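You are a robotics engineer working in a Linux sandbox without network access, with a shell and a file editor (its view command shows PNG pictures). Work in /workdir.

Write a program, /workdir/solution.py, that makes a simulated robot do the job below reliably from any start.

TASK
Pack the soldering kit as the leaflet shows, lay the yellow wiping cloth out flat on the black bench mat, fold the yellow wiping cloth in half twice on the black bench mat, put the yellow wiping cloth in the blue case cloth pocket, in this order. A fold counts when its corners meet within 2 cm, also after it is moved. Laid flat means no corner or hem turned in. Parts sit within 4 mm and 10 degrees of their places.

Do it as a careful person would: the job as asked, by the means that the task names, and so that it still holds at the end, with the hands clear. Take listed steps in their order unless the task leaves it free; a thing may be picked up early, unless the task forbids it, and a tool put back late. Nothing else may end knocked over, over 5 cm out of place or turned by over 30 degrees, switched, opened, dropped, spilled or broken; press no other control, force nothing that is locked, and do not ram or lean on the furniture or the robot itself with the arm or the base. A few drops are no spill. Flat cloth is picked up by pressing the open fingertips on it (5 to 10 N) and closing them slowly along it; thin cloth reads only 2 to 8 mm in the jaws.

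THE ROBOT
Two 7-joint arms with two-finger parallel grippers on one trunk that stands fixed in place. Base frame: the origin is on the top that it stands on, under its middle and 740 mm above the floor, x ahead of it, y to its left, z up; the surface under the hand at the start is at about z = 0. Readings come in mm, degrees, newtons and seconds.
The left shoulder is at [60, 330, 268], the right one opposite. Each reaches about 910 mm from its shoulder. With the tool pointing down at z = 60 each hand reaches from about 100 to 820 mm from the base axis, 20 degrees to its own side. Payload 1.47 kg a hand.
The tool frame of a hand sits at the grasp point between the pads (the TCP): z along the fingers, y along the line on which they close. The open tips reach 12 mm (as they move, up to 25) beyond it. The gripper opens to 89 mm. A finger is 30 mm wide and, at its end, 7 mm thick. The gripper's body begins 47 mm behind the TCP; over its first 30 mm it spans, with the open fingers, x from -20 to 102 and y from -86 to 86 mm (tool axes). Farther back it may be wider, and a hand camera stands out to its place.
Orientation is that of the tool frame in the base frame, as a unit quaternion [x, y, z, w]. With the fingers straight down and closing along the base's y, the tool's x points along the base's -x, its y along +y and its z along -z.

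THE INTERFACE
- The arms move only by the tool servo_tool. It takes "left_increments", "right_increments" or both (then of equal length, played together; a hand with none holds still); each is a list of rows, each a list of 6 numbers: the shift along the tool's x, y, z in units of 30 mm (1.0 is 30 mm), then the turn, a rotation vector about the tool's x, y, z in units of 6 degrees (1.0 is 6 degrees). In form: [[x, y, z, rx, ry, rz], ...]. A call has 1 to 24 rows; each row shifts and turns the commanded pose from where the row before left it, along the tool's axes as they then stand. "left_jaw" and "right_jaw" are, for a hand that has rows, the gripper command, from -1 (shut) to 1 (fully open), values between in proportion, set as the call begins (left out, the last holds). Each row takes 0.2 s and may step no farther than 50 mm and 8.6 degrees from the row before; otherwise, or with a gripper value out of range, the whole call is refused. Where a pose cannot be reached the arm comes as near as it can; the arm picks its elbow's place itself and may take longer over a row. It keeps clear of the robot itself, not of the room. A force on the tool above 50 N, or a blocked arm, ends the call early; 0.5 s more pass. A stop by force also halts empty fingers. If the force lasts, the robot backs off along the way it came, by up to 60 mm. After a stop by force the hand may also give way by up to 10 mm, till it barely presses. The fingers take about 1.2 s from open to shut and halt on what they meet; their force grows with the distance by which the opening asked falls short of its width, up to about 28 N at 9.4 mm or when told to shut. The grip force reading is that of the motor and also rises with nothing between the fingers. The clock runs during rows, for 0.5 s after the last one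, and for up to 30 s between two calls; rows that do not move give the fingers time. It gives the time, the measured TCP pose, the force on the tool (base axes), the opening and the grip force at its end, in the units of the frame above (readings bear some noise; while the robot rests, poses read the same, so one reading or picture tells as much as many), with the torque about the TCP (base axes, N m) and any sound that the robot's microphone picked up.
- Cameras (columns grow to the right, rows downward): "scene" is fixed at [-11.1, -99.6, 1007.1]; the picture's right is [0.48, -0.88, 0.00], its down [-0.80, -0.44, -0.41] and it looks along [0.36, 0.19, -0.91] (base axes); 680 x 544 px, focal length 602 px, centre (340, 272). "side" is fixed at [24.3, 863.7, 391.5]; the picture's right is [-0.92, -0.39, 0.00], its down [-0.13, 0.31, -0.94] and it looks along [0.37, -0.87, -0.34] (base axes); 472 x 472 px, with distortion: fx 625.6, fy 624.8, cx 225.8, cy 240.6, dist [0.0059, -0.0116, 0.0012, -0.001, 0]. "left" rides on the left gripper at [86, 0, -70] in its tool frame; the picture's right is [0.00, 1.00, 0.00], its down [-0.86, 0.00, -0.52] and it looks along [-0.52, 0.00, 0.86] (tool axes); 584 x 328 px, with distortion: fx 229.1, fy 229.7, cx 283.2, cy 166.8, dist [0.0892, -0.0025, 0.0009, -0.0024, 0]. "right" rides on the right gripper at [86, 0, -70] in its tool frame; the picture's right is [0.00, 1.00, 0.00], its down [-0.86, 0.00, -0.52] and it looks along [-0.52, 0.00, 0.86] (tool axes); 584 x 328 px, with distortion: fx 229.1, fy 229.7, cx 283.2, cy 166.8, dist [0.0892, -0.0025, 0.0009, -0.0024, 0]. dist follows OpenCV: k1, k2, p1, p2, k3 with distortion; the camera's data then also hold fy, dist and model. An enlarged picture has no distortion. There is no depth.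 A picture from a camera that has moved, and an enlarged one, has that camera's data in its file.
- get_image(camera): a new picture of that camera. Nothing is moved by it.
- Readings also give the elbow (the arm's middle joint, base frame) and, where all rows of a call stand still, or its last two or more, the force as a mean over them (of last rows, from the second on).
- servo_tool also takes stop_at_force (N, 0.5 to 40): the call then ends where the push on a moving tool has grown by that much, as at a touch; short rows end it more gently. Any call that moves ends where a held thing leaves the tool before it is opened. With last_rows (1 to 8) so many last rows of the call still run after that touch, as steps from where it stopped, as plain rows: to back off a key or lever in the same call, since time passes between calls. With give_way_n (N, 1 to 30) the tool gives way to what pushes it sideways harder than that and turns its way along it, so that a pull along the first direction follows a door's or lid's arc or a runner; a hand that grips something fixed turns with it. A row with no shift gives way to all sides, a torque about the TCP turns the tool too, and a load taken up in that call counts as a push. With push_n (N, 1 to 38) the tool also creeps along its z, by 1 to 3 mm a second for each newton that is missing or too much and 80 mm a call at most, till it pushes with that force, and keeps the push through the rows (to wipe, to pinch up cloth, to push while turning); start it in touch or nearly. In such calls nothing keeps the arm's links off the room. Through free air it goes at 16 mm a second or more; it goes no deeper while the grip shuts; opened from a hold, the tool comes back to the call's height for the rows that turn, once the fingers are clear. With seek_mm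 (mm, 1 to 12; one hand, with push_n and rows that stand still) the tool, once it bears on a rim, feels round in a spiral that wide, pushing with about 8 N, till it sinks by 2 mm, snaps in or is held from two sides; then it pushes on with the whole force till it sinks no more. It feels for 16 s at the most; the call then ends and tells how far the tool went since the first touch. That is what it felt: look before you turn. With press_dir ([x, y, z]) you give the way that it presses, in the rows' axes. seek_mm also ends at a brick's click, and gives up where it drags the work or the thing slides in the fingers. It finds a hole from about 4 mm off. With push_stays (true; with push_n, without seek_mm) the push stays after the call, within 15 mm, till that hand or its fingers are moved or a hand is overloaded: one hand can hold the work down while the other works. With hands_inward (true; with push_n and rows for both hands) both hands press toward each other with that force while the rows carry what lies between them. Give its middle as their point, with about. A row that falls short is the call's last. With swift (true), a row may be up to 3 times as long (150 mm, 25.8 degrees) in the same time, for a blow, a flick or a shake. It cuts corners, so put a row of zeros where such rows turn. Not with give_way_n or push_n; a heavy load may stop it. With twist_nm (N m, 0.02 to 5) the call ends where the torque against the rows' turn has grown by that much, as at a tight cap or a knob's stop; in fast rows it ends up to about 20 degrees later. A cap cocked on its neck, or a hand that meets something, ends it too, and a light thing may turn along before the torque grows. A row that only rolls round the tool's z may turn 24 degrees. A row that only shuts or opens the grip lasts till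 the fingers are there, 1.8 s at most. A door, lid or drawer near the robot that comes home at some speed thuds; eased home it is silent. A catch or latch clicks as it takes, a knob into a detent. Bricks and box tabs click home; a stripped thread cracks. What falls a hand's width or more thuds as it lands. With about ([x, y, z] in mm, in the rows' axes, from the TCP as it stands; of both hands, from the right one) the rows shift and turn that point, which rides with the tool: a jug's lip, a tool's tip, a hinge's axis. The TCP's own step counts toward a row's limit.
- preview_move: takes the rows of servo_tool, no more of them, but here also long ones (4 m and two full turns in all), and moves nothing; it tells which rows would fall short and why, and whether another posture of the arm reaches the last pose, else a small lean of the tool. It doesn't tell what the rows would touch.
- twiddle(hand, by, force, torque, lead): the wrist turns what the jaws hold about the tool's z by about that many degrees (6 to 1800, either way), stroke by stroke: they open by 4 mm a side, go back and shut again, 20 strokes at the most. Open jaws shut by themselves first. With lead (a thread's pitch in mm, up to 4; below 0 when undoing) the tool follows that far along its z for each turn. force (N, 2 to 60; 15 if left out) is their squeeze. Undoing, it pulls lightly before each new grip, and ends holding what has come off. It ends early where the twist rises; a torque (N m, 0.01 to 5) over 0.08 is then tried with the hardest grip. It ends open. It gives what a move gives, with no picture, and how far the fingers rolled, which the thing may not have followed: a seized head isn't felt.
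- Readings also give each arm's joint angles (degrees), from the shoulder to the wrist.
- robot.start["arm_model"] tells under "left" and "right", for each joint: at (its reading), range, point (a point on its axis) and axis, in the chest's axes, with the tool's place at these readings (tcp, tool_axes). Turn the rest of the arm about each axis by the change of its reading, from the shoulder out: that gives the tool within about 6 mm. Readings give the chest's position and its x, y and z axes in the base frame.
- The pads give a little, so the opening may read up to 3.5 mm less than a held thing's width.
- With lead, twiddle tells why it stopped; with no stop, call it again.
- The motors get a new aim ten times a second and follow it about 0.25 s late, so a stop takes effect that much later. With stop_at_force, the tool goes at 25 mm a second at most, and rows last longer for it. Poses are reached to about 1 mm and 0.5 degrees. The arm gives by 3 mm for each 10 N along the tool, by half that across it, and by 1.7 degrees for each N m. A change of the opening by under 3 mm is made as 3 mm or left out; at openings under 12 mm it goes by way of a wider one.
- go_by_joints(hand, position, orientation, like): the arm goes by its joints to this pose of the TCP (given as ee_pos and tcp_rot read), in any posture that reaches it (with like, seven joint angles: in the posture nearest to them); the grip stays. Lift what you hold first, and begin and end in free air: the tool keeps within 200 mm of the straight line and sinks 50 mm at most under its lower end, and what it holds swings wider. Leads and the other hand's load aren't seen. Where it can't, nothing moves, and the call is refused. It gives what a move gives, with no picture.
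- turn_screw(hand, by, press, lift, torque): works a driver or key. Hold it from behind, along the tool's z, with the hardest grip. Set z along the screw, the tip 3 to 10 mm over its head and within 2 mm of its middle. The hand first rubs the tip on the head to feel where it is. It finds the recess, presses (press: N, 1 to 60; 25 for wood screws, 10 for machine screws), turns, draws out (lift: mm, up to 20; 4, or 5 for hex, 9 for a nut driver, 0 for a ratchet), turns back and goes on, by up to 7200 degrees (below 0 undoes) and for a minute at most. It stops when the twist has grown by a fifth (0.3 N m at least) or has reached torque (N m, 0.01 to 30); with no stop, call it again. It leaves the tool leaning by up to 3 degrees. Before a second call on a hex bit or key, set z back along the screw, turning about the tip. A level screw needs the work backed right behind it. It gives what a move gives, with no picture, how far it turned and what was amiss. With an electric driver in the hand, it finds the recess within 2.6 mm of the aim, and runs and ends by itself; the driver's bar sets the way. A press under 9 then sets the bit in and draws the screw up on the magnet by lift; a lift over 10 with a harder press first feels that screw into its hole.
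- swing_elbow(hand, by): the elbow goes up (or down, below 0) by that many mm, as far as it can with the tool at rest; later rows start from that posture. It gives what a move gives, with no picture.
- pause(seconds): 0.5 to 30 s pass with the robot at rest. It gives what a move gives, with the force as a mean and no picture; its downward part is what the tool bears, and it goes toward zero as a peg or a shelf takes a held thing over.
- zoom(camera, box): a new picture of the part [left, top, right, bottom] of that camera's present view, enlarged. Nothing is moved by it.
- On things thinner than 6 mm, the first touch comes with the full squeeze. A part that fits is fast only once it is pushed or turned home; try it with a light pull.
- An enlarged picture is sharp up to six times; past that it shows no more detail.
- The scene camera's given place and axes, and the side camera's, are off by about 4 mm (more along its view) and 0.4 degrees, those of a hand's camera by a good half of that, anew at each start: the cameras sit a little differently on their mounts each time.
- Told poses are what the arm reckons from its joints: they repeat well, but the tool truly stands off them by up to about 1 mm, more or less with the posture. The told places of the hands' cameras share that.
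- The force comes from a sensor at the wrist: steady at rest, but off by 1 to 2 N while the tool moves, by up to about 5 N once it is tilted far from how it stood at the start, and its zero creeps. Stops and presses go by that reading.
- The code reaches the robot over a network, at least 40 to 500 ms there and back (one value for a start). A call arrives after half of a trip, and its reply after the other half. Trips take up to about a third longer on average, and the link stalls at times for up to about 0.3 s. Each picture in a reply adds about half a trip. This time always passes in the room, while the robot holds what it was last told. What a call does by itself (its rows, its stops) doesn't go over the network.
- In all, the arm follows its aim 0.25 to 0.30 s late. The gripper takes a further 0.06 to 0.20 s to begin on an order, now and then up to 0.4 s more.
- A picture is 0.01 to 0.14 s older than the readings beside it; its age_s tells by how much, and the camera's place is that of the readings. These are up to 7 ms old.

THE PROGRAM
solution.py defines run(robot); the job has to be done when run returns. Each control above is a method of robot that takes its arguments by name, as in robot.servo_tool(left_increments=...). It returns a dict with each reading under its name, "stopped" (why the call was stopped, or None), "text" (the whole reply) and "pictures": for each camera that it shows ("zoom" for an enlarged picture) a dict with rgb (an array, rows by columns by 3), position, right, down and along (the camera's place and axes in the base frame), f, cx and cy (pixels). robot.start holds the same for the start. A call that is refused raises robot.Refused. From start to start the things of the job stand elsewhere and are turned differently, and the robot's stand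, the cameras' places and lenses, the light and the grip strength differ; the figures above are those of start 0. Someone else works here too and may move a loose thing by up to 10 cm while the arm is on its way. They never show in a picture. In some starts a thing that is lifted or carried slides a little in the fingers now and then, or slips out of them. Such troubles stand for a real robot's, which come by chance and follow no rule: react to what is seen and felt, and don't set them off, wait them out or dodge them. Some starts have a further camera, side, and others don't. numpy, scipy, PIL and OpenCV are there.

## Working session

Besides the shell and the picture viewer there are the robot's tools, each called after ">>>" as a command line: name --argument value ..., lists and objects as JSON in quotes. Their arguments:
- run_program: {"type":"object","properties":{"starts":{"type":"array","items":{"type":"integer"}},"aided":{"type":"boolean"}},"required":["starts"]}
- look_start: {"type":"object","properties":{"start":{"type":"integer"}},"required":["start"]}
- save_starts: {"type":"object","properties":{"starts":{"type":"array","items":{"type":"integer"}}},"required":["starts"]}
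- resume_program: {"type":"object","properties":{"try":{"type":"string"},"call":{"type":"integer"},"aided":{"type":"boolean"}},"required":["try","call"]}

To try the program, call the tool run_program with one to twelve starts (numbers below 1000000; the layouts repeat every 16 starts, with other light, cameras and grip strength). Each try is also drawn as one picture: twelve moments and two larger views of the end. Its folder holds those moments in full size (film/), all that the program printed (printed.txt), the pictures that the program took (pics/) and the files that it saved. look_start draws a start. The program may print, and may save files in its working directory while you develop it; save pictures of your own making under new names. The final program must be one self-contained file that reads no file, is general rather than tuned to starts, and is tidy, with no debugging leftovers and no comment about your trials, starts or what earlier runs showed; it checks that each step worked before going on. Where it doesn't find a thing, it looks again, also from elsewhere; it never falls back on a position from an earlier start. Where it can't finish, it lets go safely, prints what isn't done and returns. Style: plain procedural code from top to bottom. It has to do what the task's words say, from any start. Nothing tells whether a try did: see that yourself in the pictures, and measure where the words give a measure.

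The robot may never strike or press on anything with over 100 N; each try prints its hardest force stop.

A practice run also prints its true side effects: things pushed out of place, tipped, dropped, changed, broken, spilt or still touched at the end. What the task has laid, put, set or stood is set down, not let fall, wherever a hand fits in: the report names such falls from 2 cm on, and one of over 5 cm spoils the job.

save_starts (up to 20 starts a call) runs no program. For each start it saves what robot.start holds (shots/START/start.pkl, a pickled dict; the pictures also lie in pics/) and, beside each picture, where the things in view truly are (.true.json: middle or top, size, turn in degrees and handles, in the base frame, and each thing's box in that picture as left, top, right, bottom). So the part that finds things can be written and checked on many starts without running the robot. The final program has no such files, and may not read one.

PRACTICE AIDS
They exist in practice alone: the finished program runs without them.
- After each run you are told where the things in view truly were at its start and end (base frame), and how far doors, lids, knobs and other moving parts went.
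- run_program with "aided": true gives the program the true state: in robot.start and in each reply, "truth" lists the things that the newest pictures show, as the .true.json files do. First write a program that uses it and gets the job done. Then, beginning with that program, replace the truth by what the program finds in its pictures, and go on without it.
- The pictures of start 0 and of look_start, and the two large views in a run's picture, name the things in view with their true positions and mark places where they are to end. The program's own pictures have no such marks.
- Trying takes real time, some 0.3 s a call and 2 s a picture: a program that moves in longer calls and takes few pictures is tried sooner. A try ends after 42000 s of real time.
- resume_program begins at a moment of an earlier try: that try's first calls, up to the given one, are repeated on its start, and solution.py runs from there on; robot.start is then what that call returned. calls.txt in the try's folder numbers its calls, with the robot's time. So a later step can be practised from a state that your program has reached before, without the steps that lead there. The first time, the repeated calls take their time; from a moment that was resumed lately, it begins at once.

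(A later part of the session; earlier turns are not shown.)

View /workdir/v/m.png

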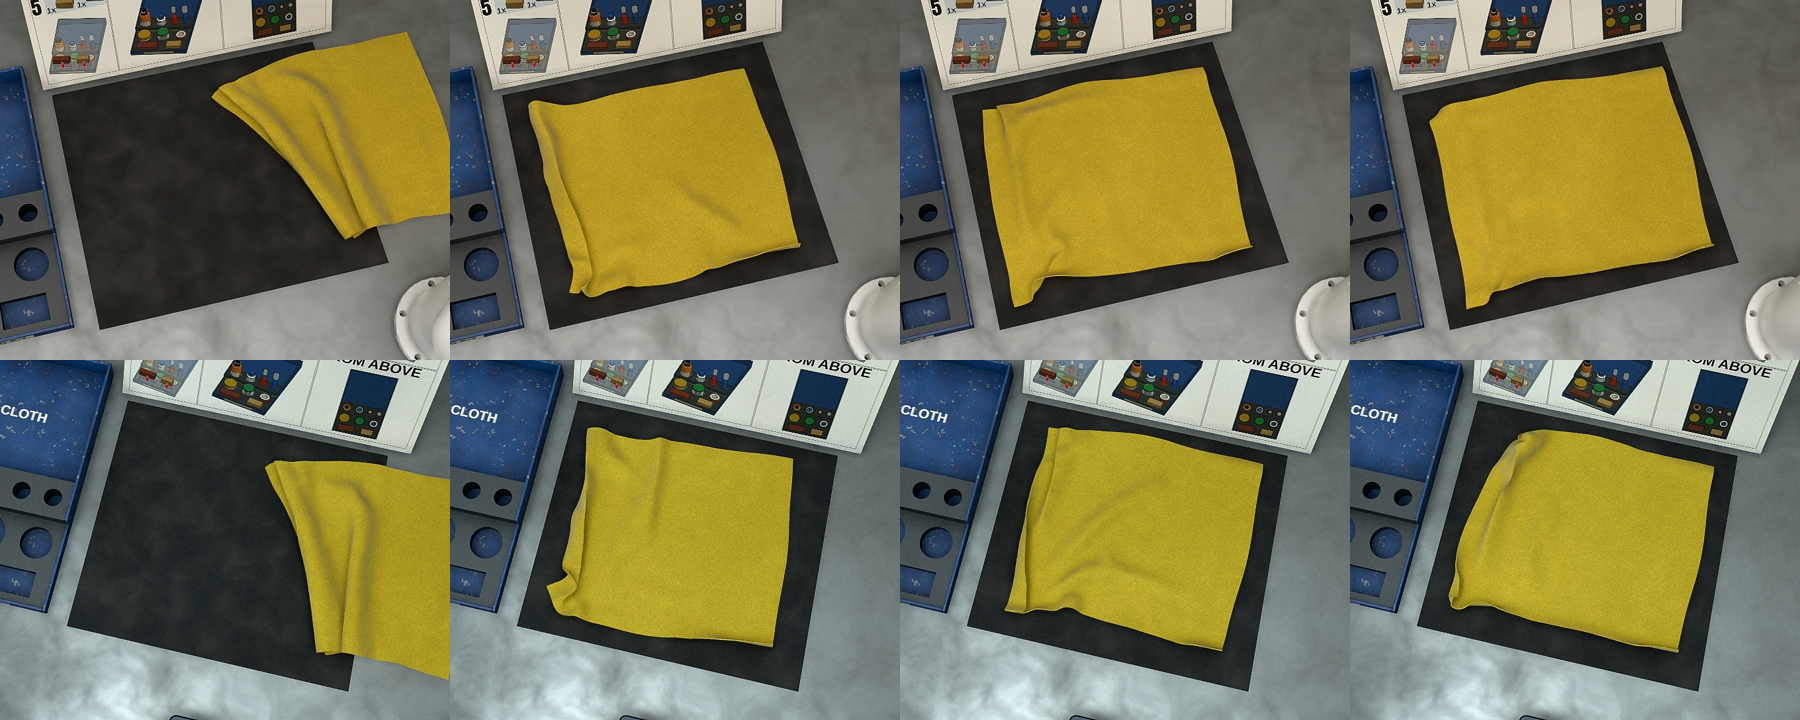

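```bash
cd /workdir && wc src/* && ls
```

```text
  129   604  4802 src/a_head.py
  229  1340 10689 src/b_vision.py
  132   773  6206 src/c_find.py
  236  1279 10041 src/d_motion.py
  123   723  5835 src/e_look.py
  295  1802 14378 src/f_pack.py
  235  1615 12452 src/g_cloth.py
   25    89   955 src/y_run.py
   39   195  1896 src/z_dev.py
 1443  8420 67254 total
build.sh
cl.sh
col.py
dev.py
e0.py
e1.py
e10.py
e11.py
e1c.py
e2.py
e3.py
e4.py
e5.py
e6.py
e7.py
e8.py
e9z.py
ed.py
ex.sh
exp.py
fitcase.py
lib0.py
mock.py
mont.py
pics
qc.py
rr.py
runs
shots
solution.py
sp.py
spc.sh
src
start0
t1.py
t10.py
t11.py
t2.py
t20.py
t21.py
t22.py
t3.py
t4.py
t5.py
t6.py
t7.py
t8.py
t9.py
truth.py
v
vis0.py
```

```bash
cd /workdir && cat src/a_head.py src/b_vision.py src/d_motion.py
```

```text
"""Packs the soldering kit, lays the wiping cloth flat, folds it twice and stows it.

Lengths are in mm and angles in degrees. A thing's pose is a 4 x 4 matrix. A hand's
stance is (x, y, z, yaw, tilt, roll): at zero the fingers point down and the hand camera
is on the robot's side; a positive tilt raises the camera.
"""
import math

import cv2
import numpy as np
from scipy.ndimage import gaussian_filter1d, map_coordinates
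from scipy.optimize import least_squares
from scipy.spatial.transform import Rotation


# ---------------------------------------------------------------- geometry

def turn(axis, degrees):
    return Rotation.from_euler(axis, degrees, degrees=True).as_matrix()


def frame(place=(0, 0, 0), rotation=np.eye(3)):
    pose = np.eye(4)
    pose[:3, :3], pose[:3, 3] = rotation, place
    return pose


def apply(pose, points):
    return np.asarray(points, float) @ pose[:3, :3].T + pose[:3, 3]


def nudge(step):
    """The pose for a small shift and rotation vector."""
    return frame(step[:3], Rotation.from_rotvec(step[3:], degrees=True).as_matrix())


def heading(pose):
    return math.degrees(math.atan2(pose[1, 0], pose[0, 0]))


def unit(vectors):
    return vectors / (np.linalg.norm(vectors, axis=-1, keepdims=True) + 1e-9)


def lattice(*axes):
    return np.stack(np.meshgrid(*axes, indexing='ij'), -1).reshape(-1, len(axes)).astype(float)


def lathe(*rings):
    """Vertices of a round body from its (height, radius) rings."""
    a = np.linspace(0, 2 * np.pi, 32, endpoint=False)
    return np.vstack([np.c_[r * np.cos(a), r * np.sin(a), 0 * a + z] for z, r in rings])


def brick(x, y, z):
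    """Vertices of a box that stands on the origin."""
    return lattice([-x / 2, x / 2], [-y / 2, y / 2], [0, z])


# ---------------------------------------------------------------- the things of the job

# Each part: its coloured convex pieces, its size, its recess in the case and the height
# on it that the fingertips reach down to. They are listed in the leaflet's order.
PARTS = {
    'gel bottle': dict(
        pieces=[('blue', lathe((62, 11), (75, 11), (76, 10))),
                ('white', lathe((0, 15.7), (1, 16.5), (57, 16.5), (62, 11.5)))],
        size=(33, 33, 76), recess=(-30.2, 12.9, 18.2), tips=40),
    'gas can': dict(
        pieces=[('orange', lathe((0, 18.8), (1, 19.7), (84, 19.7), (90, 14))),
                ('black', lathe((90, 12.4), (105, 12.4), (106, 11.4)))],
        size=(40, 40, 106), recess=(-30.2, 73.9, 21.3), tips=55),
    'red brush': dict(
        pieces=[('red', lathe((0, 9.7), (2, 11.2), (69, 11.2), (72, 9))),
                ('white', lathe((73, 1.6), (95, 1.6))), ('black', lathe((96, 8.7), (120, 8.7)))],
        size=(22, 22, 120), recess=(-30.2, -38.1, 12.2), tips=40),
    'blue brush': dict(
        pieces=[('blue', lathe((0, 9.7), (2, 11.2), (69, 11.2), (72, 9))),
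                ('white', lathe((73, 1.6), (95, 1.6))), ('black', lathe((96, 10.7), (120, 10.7)))],
        size=(22, 22, 120), recess=(-30.2, -82, 12.2), tips=40),
    'tape spool': dict(
        pieces=[('white', lathe((22, 20.8), (23.2, 20.8), (24, 20))), ('red', lathe((2, 20.4), (22, 20.4))),
                ('black', lathe((24, 11.4)))],
        size=(41, 41, 24), recess=(-92.2, -73, 22.1), tips=12),
    'solder reel': dict(
        pieces=[('green', lathe((39, 23.3), (41, 23.3), (42, 22.3))), ('green', lathe((0, 23.2), (3, 23.2)))],
        size=(47, 47, 42), recess=(-92.2, -4.1, 24.7), tips=18),
    'flux tin': dict(
        pieces=[('ochre', lathe((23, 26.2), (30, 26.2), (31, 25.2)))],
        size=(52, 52, 31), recess=(-92.2, 69.8, 27.4), tips=15),
    'olive box': dict(
        pieces=[('tan', brick(31.6, 55.6, 27.8))],
        size=(32, 56, 28), recess=(-149.1, -55, 17.5, 29.5), tips=14),
    'abrasive block': dict(
        pieces=[('brown', brick(31.4, 77.4, 25.7))],
        size=(32, 78, 26), recess=(-149.1, 47.8, 17.5, 40.5), tips=13),
}
CASE_HALF = (180, 110)
CASE_WALL = 4
CASE_RIM = 38
CASE_FLOOR = 4
HIGH_FOAM, LOW_FOAM = 36, 18
HIGH_FOAM_X = (-57.4, -3.4)
MAT_HALF = (167.5, 190)
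MAT_TOP = 2

# Each colour's hue and its tolerance.
COLOURS = {'orange': (26, 10), 'red': (2, 13), 'brown': (10, 13), 'tan': (36, 11), 'ochre': (42, 9),
           'yellow': (48, 11), 'green': (140, 28), 'blue': (218, 20)}


def is_round(name):
    return len(PARTS[name]['recess']) == 3


def foam_top(name):
    return HIGH_FOAM if PARTS[name]['recess'][0] > HIGH_FOAM_X[0] else LOW_FOAM


def seat(name, case):
    """The pose of a part when it sits in its recess."""
    return case @ frame((*PARTS[name]['recess'][:2], CASE_FLOOR))


def hull_of(name):
    """Vertices of the plain solid that encloses a part."""
    x, y, z = PARTS[name]['size']
    return lathe((0, x / 2), (z, x / 2)) if is_round(name) else brick(x, y, z)


# ---------------------------------------------------------------- pictures

def white_gains(rgb):
    """Channel gains that turn a camera's greys neutral."""
    pixels = rgb.reshape(-1, 3)[::7].astype(float) + 1
    gains = np.ones(3)
    for share in (50, 40, 30):
        lit = pixels[(pixels.max(1) > 60) & (pixels.max(1) < 245)]
        tint = np.ptp(lit * gains, axis=1) / lit.max(1)
        grey = lit[tint <= np.percentile(tint, share)]
        gains = np.median(grey.mean(1, keepdims=True) / grey, 0)
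    return gains


def prepare(picture, gains, mount):
    """A view: the picture in neutral colours, with its camera's corrected pose."""
    view = {key: picture[key] for key in ('f', 'cx', 'cy')}
    view['fy'] = picture.get('fy', picture['f'])
    view['dist'] = picture.get('dist', np.zeros(5))
    axes = np.column_stack([picture['right'], picture['down'], picture['along']])
    view['pose'] = frame(picture['position'], axes) @ mount
    view['rgb'] = cv2.GaussianBlur((picture['rgb'] * gains).astype(np.float32), (0, 0), 0.8)
    view['masks'] = {}
    return view


def project(view, points, camera=None):
    camera = view['pose'] if camera is None else camera
    local = (np.asarray(points, float) - camera[:3, 3]) @ camera[:3, :3]
    depth = np.maximum(local[..., 2], 1)
    x, y = np.clip(local[..., 0] / depth, -3, 3), np.clip(local[..., 1] / depth, -3, 3)
    k1, k2, p1, p2, k3 = view['dist']
    r2 = x * x + y * y
    radial = 1 + r2 * (k1 + r2 * (k2 + r2 * k3))
    u = x * radial + 2 * p1 * x * y + p2 * (r2 + 2 * x * x)
    v = y * radial + p1 * (r2 + 2 * y * y) + 2 * p2 * x * y
    return np.stack([view['f'] * u + view['cx'], view['fy'] * v + view['cy']], -1)


def in_view(view, pixels, margin=2):
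    return ((pixels > margin) & (pixels < np.array(view['rgb'].shape[1::-1]) - margin)).all(-1)


def pixels_per_mm(view, points):
    return view['f'] / np.maximum((points - view['pose'][:3, 3]) @ view['pose'][:3, 2], 20)


def ramp(value, middle, width):
    return np.clip((value - middle) / width + 0.5, 0, 1)


def mask(view, colour):
    """How much each pixel has the colour; a clear difference amounts to about 1."""
    if colour not in view['masks']:
        rgb = view['rgb']
        top, low = rgb.max(2), rgb.min(2)
        if colour == 'white':
            value = np.log(low + 10) / 1.3
        elif colour == 'black':
            value = -np.log(top + 10) / 1.3
        elif colour == 'mat':
            value = ramp(-top / (np.percentile(top, 6) + 5), -1.4, .4)
        elif colour == 'not foam':
            red = rgb[..., 0] - 0.6 * np.maximum(rgb[..., 2] - rgb[..., 0], 0)
            value = -np.sqrt(np.maximum(red, 14)) / 3.5
        else:
            hue, tolerance = COLOURS[colour]
            off = np.abs((cv2.cvtColor(rgb, cv2.COLOR_RGB2HSV)[..., 0] - hue + 180) % 360 - 180)
            value = ramp(-off, -tolerance, 6) * ramp((top - low) / (top + 40), .26, .16)
        view['masks'][colour] = value.astype(np.float32)
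    return view['masks'][colour]


def sample(image, pixels):
    return map_coordinates(image, [pixels[..., 1] - .5, pixels[..., 0] - .5], order=1, mode='nearest')


def bench_map(view, image, corner, shape, step, height):
    """The picture laid onto a level plane: rows run along x and columns along y."""
    points = lattice(np.arange(shape[0]) * step + corner[0], np.arange(shape[1]) * step + corner[1], [height])
    pixels = project(view, points)
    return (sample(image, pixels) * in_view(view, pixels)).reshape(shape).astype(np.float32)


def cover(view, solids):
    """The pixels that these convex solids hide."""
    hidden = np.zeros(view['rgb'].shape[:2], np.float32)
    for vertices in solids:
        cv2.fillConvexPoly(hidden, cv2.convexHull(project(view, vertices).astype(np.int32)), 1)
    return hidden


# ---------------------------------------------------------------- fitting models to edges

def outline(view, pose, vertices):
    """Points along a convex solid's outline (own frame), with outward normals in the picture."""
    pixels = project(view, apply(pose, vertices)).astype(np.float32)
    ring = cv2.convexHull(pixels, returnPoints=False)[:, 0]
    ring = np.r_[ring, ring[0]]
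    along = np.r_[0, np.cumsum(np.linalg.norm(np.diff(vertices[ring], axis=0), axis=1))]
    marks = np.arange(1, along[-1], 2.0)
    if not len(marks):
        return np.empty((0, 3)), np.empty((0, 2))
    points, ahead = (np.column_stack([np.interp(marks + shift, along, axis, period=along[-1])
                                      for axis in vertices[ring].T]) for shift in (-0.2, 0.2))
    here = project(view, apply(pose, points))
    normals = unit(project(view, apply(pose, ahead)) - here) @ [[0, -1], [1, 0]]
    return points, normals * np.sign(((here - pixels.mean(0)) * normals).sum(1, keepdims=True))


def part_edges(name, hidden=None):
    """A function that lists the part's visible edges as (colour, points, normals)."""
    def edges(view, pose):
        pieces = sorted(PARTS[name]['pieces'],
                        key=lambda piece: np.linalg.norm(apply(pose, piece[1].mean(0)) - view['pose'][:3, 3]))
        found = []
        for index, (colour, vertices) in enumerate(pieces):
            points, normals = outline(view, pose, vertices)
            pixels = project(view, apply(pose, points))
            free = sample(cover(view, [apply(pose, near) for _, near in pieces[:index]]), pixels) < .5
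            found.append((colour, points[free], normals[free]))
        return found
    return edges


def level_edges(colour, points, outward, solids=()):
    """The same for level edges; outward points away from the colour."""
    def edges(view, pose):
        here = project(view, apply(pose, points))
        normals = unit(project(view, apply(pose, points + np.cross(outward, [0, 0, 1]))) - here) @ [[0, -1], [1, 0]]
        normals *= np.sign(((project(view, apply(pose, points + outward)) - here) * normals).sum(1, keepdims=True))
        free = sample(cv2.dilate(cover(view, solids), np.ones((7, 7))), here) < .5
        return [(colour, points[free], normals[free])]
    return edges


def rectangle(x, y, half_x, half_y, z, count=10):
    """Points on a level rectangle's sides, and their outward directions."""
    t = np.linspace(-.85, .85, count)
    sides = [(np.c_[0 * t + s, t], [s, 0, 0]) for s in (-1, 1)] + [(np.c_[t, 0 * t + s], [0, s, 0]) for s in (-1, 1)]
    points = np.vstack([np.c_[side * [half_x, half_y] + [x, y], 0 * t + z] for side, _ in sides])
    return points, np.repeat([way for _, way in sides], count, 0).astype(float)


def case_edges(solids=()):
    """The rims of the recesses and of the foam."""
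    points, outward = [], []
    for name, part in PARTS.items():
        x, y, *half = part['recess']
        if is_round(name):
            spokes = lathe((0, 1))
            rim = spokes * half[0] + [x, y, foam_top(name)], spokes
        else:
            rim = rectangle(x, y, *half, foam_top(name))
        points.append(rim[0])
        outward.append(rim[1])
    inner_x, inner_y = np.array(CASE_HALF) - CASE_WALL
    step, pocket = HIGH_FOAM_X
    for near, far, z in ((-inner_x, step, LOW_FOAM), (step, pocket, HIGH_FOAM)):
        rim, ways = rectangle((near + far) / 2, 0, (far - near) / 2, inner_y, z, 14)
        keep = np.abs(rim[:, 0] - step) > 1
        points.append(rim[keep])
        outward.append(-ways[keep])
    return level_edges('not foam', np.vstack(points), np.vstack(outward), solids)


def match_edges(view, pose, edges, reach):
    """Where the picture shows each model edge, within reach (mm) of where it is expected."""
    steps = np.linspace(-1, 1, 41)
    found, expected = [], 0
    for colour, points, normals in edges(view, pose):
        world = apply(pose, points)
        scale = pixels_per_mm(view, world)
        span = np.maximum(reach * scale, 2.5)
        here = project(view, world)
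        lines = here[:, None] + normals[:, None] * (span[:, None] * steps)[..., None]
        seen = in_view(view, lines).all(1)
        way = normals[:, None]
        gap = way * np.maximum(2.5, .12 * span)[:, None, None]
        fall = sample(mask(view, colour), lines - gap) - sample(mask(view, colour), lines + gap)
        gap = way * np.maximum(.7, .04 * span)[:, None, None]
        contrast = np.linalg.norm([sample(channel, lines - gap) - sample(channel, lines + gap)
                                   for channel in view['rgb'].transpose(2, 0, 1)], axis=0)
        merit = gaussian_filter1d(np.clip(fall, 0, .4) * contrast, 1, axis=1) * (1 - .3 * steps ** 2)
        best = merit.argmax(1)
        rows = np.arange(len(points))
        good = seen & (fall[rows, best] > .15) & (best > 0) & (best < len(steps) - 1)
        found.append((points[good], lines[rows, best][good], (normals / scale[:, None])[good]))
        expected += seen.sum()
    return [np.concatenate(column) for column in zip(*found)], expected


def snap(views, edges, pose, freedom, reach, mount_freedom=(0,) * 6, pivot=np.eye(4)):
    """Fits a model to the edges in some views of one camera.

    freedom tells how far the pose may be off along and about the axes of a pivot on the model,
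    mount_freedom the same for the camera. Returns the pose, the camera's correction and the share of
    the model's edges that the pictures bear out.
    """
    spread = np.r_[freedom, mount_freedom].astype(float)
    free = spread > 0

    def unpack(x):
        step = np.zeros(12)
        step[free] = x * spread[free]
        return pose @ pivot @ nudge(step[:6]) @ np.linalg.inv(pivot), nudge(step[6:])

    def misfit(x, matches):
        fitted, mount = unpack(x)
        return np.concatenate([((project(view, apply(fitted, points), view['pose'] @ mount) - pixels) * normals).sum(1)
                               for view, ((points, pixels, normals), _) in zip(views, matches)])

    x = np.zeros(free.sum())
    for window in [reach] + [w for w in (10, 7, 5, 3.5, 2.5, 1.5) if w <= reach] + [1.5]:
        fitted, mount = unpack(x)
        matches = [match_edges({**view, 'pose': view['pose'] @ mount}, fitted, edges, window) for view in views]
        if sum(len(match[0][0]) for match in matches) < 12:
            return pose, np.eye(4), 0.0
        soft = window / 5

        def residuals(x):
            off = misfit(x, matches)
            return np.r_[np.sign(off) * np.sqrt(np.log1p((off / soft) ** 2)), x]
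        x = least_squares(residuals, x, diff_step=None, max_nfev=25).x
    tolerance = max(0.7, 0.8 / float(pixels_per_mm(views[0], pose[:3, 3])))
    support = (np.abs(misfit(x, matches)) < tolerance).sum() / max(sum(match[1] for match in matches), 30)
    return (*unpack(x), float(support))


# ---------------------------------------------------------------- moving the hands

HANDS = ('left', 'right')
SIDE = {'left': 1, 'right': -1}
DOWN = np.diag([-1.0, 1, -1])
FULL_OPENING = 89
FINGER_HALF = 15
REST_JOINTS = [33, -42, -52, 112, -32, 96, -163]
UP = np.array([0, 0, 1.0, 0, 0, 0])


class Unfinished(Exception):
    """A step can't be done; the text tells what is left."""


def other(hand):
    return 'right' if hand == 'left' else 'left'


def pose_of(stance):
    x, y, z, yaw, tilt, roll = stance
    return frame((x, y, z), turn('ZXY', (yaw, roll, tilt)) @ DOWN)


def stance_of(pose, hand):
    """The stance for a tool pose, with the yaw within the range of that hand's wrist."""
    yaw, roll, tilt = Rotation.from_matrix(pose[:3, :3] @ DOWN).as_euler('ZXY', degrees=True)
    yaw = SIDE[hand] * ((SIDE[hand] * yaw + 70) % 360 - 70)
    return np.r_[pose[:3, 3], yaw, tilt, roll]


def tool(job, hand):
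    reading = job['reading']
    return frame(reading[hand + '_ee_pos'], Rotation.from_quat(reading[hand + '_tcp_rot']).as_matrix())


def stance(job, hand):
    return stance_of(tool(job, hand), hand)


def opening(job, hand):
    return job['reading'][hand + '_opening']


def tip_reach(width):
    """How far the fingertips reach beyond the TCP at an opening."""
    return math.sqrt(55 ** 2 - (width / 2 - 9) ** 2) - 30


def rows_through(stances):
    poses = [pose_of(each) for each in stances]
    steps = [np.linalg.inv(a) @ b for a, b in zip(poses, poses[1:])]
    return [[*map(float, step[:3, 3] / 30), *map(float, Rotation.from_matrix(step[:3, :3]).as_rotvec(degrees=True) / 6)]
            for step in steps]


def follow(job, paths, **options):
    """Plays each hand's stances, one a row. Returns why it was stopped, or None."""
    rows = {hand: rows_through([stance(job, hand), *path]) for hand, path in paths.items()}
    for first in range(0, max(map(len, rows.values())), 24):
        calls = {hand + '_increments': each[first:first + 24] for hand, each in rows.items()}
        job['reading'] = job['robot'].servo_tool(**calls, **options)
        if job['reading']['stopped']:
            return job['reading']['stopped']
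    return None


def move(job, goals, speed=150, **options):
    """Takes each hand straight to its stance, easing in and out."""
    starts = {hand: stance(job, hand) for hand in goals}
    spans = [np.abs(goals[hand] - starts[hand]) for hand in goals]
    count = math.ceil(max(max(np.linalg.norm(span[:3]) / (speed * .2), span[3:].sum() / 6.5) for span in spans) + .01)
    if 'stop_at_force' in options or count < 3:
        shares = np.arange(1, count + 1) / count
    else:
        pace = np.r_[.3, .7, np.ones(count - 2), .7, .3]
        shares = np.cumsum(pace) / pace.sum()
    return follow(job, {hand: starts[hand] + np.outer(shares, goals[hand] - starts[hand]) for hand in goals}, **options)


def set_jaws(job, widths, **options):
    calls = {hand + '_increments': [[0.0] * 6] for hand in widths}
    calls.update({hand + '_jaw': float(np.clip(2 * width / FULL_OPENING - 1, -1, 1)) for hand, width in widths.items()})
    job['reading'] = job['robot'].servo_tool(**calls, **options)


def hindrance(job, hand, stances):
    """None if the arm can follow these stances from where it is, else 'end' or 'way'."""
    path = [stance(job, hand)]
    for goal in stances:
        count = math.ceil(np.abs(goal - path[-1])[3:].sum() / 70 + .01)
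        path += list(np.linspace(path[-1], goal, count + 1)[1:])
    try:
        text = job['robot'].preview_move(**{hand + '_increments': rows_through(path)[:24]})['text']
    except job['robot'].Refused:
        return 'way'
    if 'fall short' not in text:
        return None
    log('   cannot', hand, [list(map(int, each)) for each in stances], job['reading'][hand + '_joint angles'], text)
    return 'end' if 'no clear posture' in text else 'way'


def first_in_reach(job, hand, ways, before=(), after=()):
    """The first of these ways that the arm can follow, or None."""
    for way in ways:
        reason = hindrance(job, hand, [*before, *way, *after])
        if reason != 'way':
            return None if reason else way
    return None


# ---------------------------------------------------------------- keeping clear

def hand_boxes(width):
    """The gripper, its camera and the wrist as (low, high) corners in the tool frame."""
    half, tip = width / 2, tip_reach(width)
    fingers = [[(-FINGER_HALF, half, tip - 25), (FINGER_HALF, half + 9, tip)],
               [(-FINGER_HALF, half, tip - 48), (FINGER_HALF, half + 15, tip - 25)],
               [(-FINGER_HALF, half, -85), (FINGER_HALF, half + 41, tip - 48)]]
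    mirrored = [[(low[0], -high[1], low[2]), (high[0], -low[1], high[2])] for low, high in fingers]
    body = [[(-20, -55, -80), (20, 55, -47)], [(-38, -58, -150), (38, 58, -80)], [(-55, -55, -300), (55, 55, -150)],
            [(68, -18, -100), (102, 18, -50)], [(30, -10, -135), (80, 10, -80)]]
    return np.array(fingers + mirrored + body, float)


def box_corners(boxes):
    return np.array([lattice(*box.T) for box in boxes])


def surface(name):
    """Points all over a part, in its own frame."""
    x, y, z = PARTS[name]['size']
    heights = np.linspace(0, z, int(z // 10) + 2)
    if is_round(name):
        return np.vstack([lathe(*[(h, x / 2) for h in heights])[::2], lathe((z, x / 5))[::8]])
    return lattice(np.linspace(-x / 2, x / 2, 5), np.linspace(-y / 2, y / 2, 10), heights)


def case_surface():
    points = lattice(np.linspace(-CASE_HALF[0], CASE_HALF[0], 37), np.linspace(-CASE_HALF[1], CASE_HALF[1], 23), [0])
    points[:, 2] = case_height(points)
    return points


def case_height(points):
    """The height of the case's foam, walls or pocket floor at places in its own frame."""
    x, y = points[..., 0], points[..., 1]
    pocket = (x > HIGH_FOAM_X[1] + 4) & (x < CASE_HALF[0] - CASE_WALL) & (np.abs(y) < CASE_HALF[1] - CASE_WALL)
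    return np.select([pocket, x > HIGH_FOAM_X[0] - 4], [CASE_FLOOR, CASE_RIM], LOW_FOAM + CASE_RIM - HIGH_FOAM)


def leaflet_surface():
    """The space of the leaflet, which leans back from the mat's far edge, in the mat's frame."""
    points = lattice([0], np.arange(-230, 221, 15), np.arange(0, 271, 15))
    points[:, 0] = MAT_HALF[0] + 5 + .48 * points[:, 2]
    return points


def obstacles(job, but=None):
    clouds = [apply(job['case'], case_surface()), apply(job['mat'], leaflet_surface()), job['cloth']]
    return np.vstack(clouds + [apply(pose, surface(name)) for name, pose in job['parts'].items() if name != but])


def gap(pose, boxes, points):
    """The least distance of boxes that ride with the tool from the points and the bench."""
    local = (points - pose[:3, 3]) @ pose[:3, :3]
    local = local[(np.abs(local - [0, 0, -100]) < [150, 130, 240]).all(1)]
    outside = np.maximum(np.maximum(boxes[:, :1] - local, local - boxes[:, 1:]), 0)
    middles, halves = boxes.mean(1), np.ptp(boxes, axis=1) / 2
    lowest = (apply(pose, middles)[:, 2] - halves @ np.abs(pose[2, :3])).min() - MAT_TOP
    return min(np.linalg.norm(outside, axis=2).min(initial=50), lowest)


def route(start, goal, boxes, points, via=None):
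    """The lowest clear way up, across and down from one stance to another."""
    for height in np.arange(max(start[2], goal[2]), 400, 12):
        corners = [np.r_[each[:2], height, each[3:]] for each in (start, goal)]
        if via is not None:
            corners.insert(1, np.r_[via, height, (start[3:] + goal[3:]) / 2])
        legs = [np.linspace(a, b, int(np.abs(b - a).sum() / 25) + 2) for a, b in zip(corners, corners[1:])]
        if all(gap(pose_of(each), boxes, points) > 12 for each in np.vstack(legs)):
            break
    return corners + [goal]


def routes(hand, start, goal, boxes, points, vias=()):
    """Routes in order of preference: low and short ones first, then ones that bend away from the arm's foot."""
    def cost(way):
        return way[0][2] + .2 * np.linalg.norm(np.diff(np.array(way)[:, :2], axis=0), axis=1).sum()
    yield from sorted((route(start, goal, boxes, points, via) for via in (None, *vias)), key=cost)[:2]
    middle = (start[:2] + goal[:2]) / 2
    for shift in ((70, -30), (130, -90)):
        yield route(start, goal, boxes, points, middle + np.array(shift) * [1, SIDE[hand]])


def go_along(job, hand, stances, speed=200):
    for goal in stances:
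        if np.abs(goal - stance(job, hand)).max() > 2:
            stopped = move(job, {hand: goal}, speed)
            if stopped:
                return stopped
    return None


def travel(job, hand, goal):
    """Takes an empty hand to a stance by a clear route. Returns whether it got there."""
    goal = np.array(goal, float)
    way = route(stance(job, hand), goal, hand_boxes(opening(job, hand)), obstacles(job))
    return not go_along(job, hand, way) and np.abs(stance(job, hand) - goal).max() < 5


def parking(hand):
    return np.array([330, 590 * SIDE[hand], 370, 30 * SIDE[hand], 0, 0], float)


def park(job, hands=HANDS):
    """Raises the hands and takes them out to the sides, clear of the work and of the cameras."""
    for hand in hands:
        here = stance(job, hand)
        if here[2] < 250:
            travel(job, hand, np.r_[np.clip(here[0], 300, 400), here[1], 260, here[3], 0, 0])
    goals = {hand: parking(hand) for hand in hands if np.abs(stance(job, hand) - parking(hand)).max() > 10}
    if goals:
        move(job, goals, 220)
    for hand in hands:
        if np.abs(np.subtract(job['reading'][hand + '_joint angles'], REST_JOINTS)).max() > 40:
            rest = pose_of(parking(hand))
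            log('  rewinding', hand, job['reading'][hand + '_joint angles'])
            try:
                job['reading'] = job['robot'].go_by_joints(
                    hand=hand, position=rest[:3, 3].tolist(), like=REST_JOINTS,
                    orientation=Rotation.from_matrix(rest[:3, :3]).as_quat().tolist())
            except job['robot'].Refused as refusal:
                log('  refused', refusal)
                continue
```

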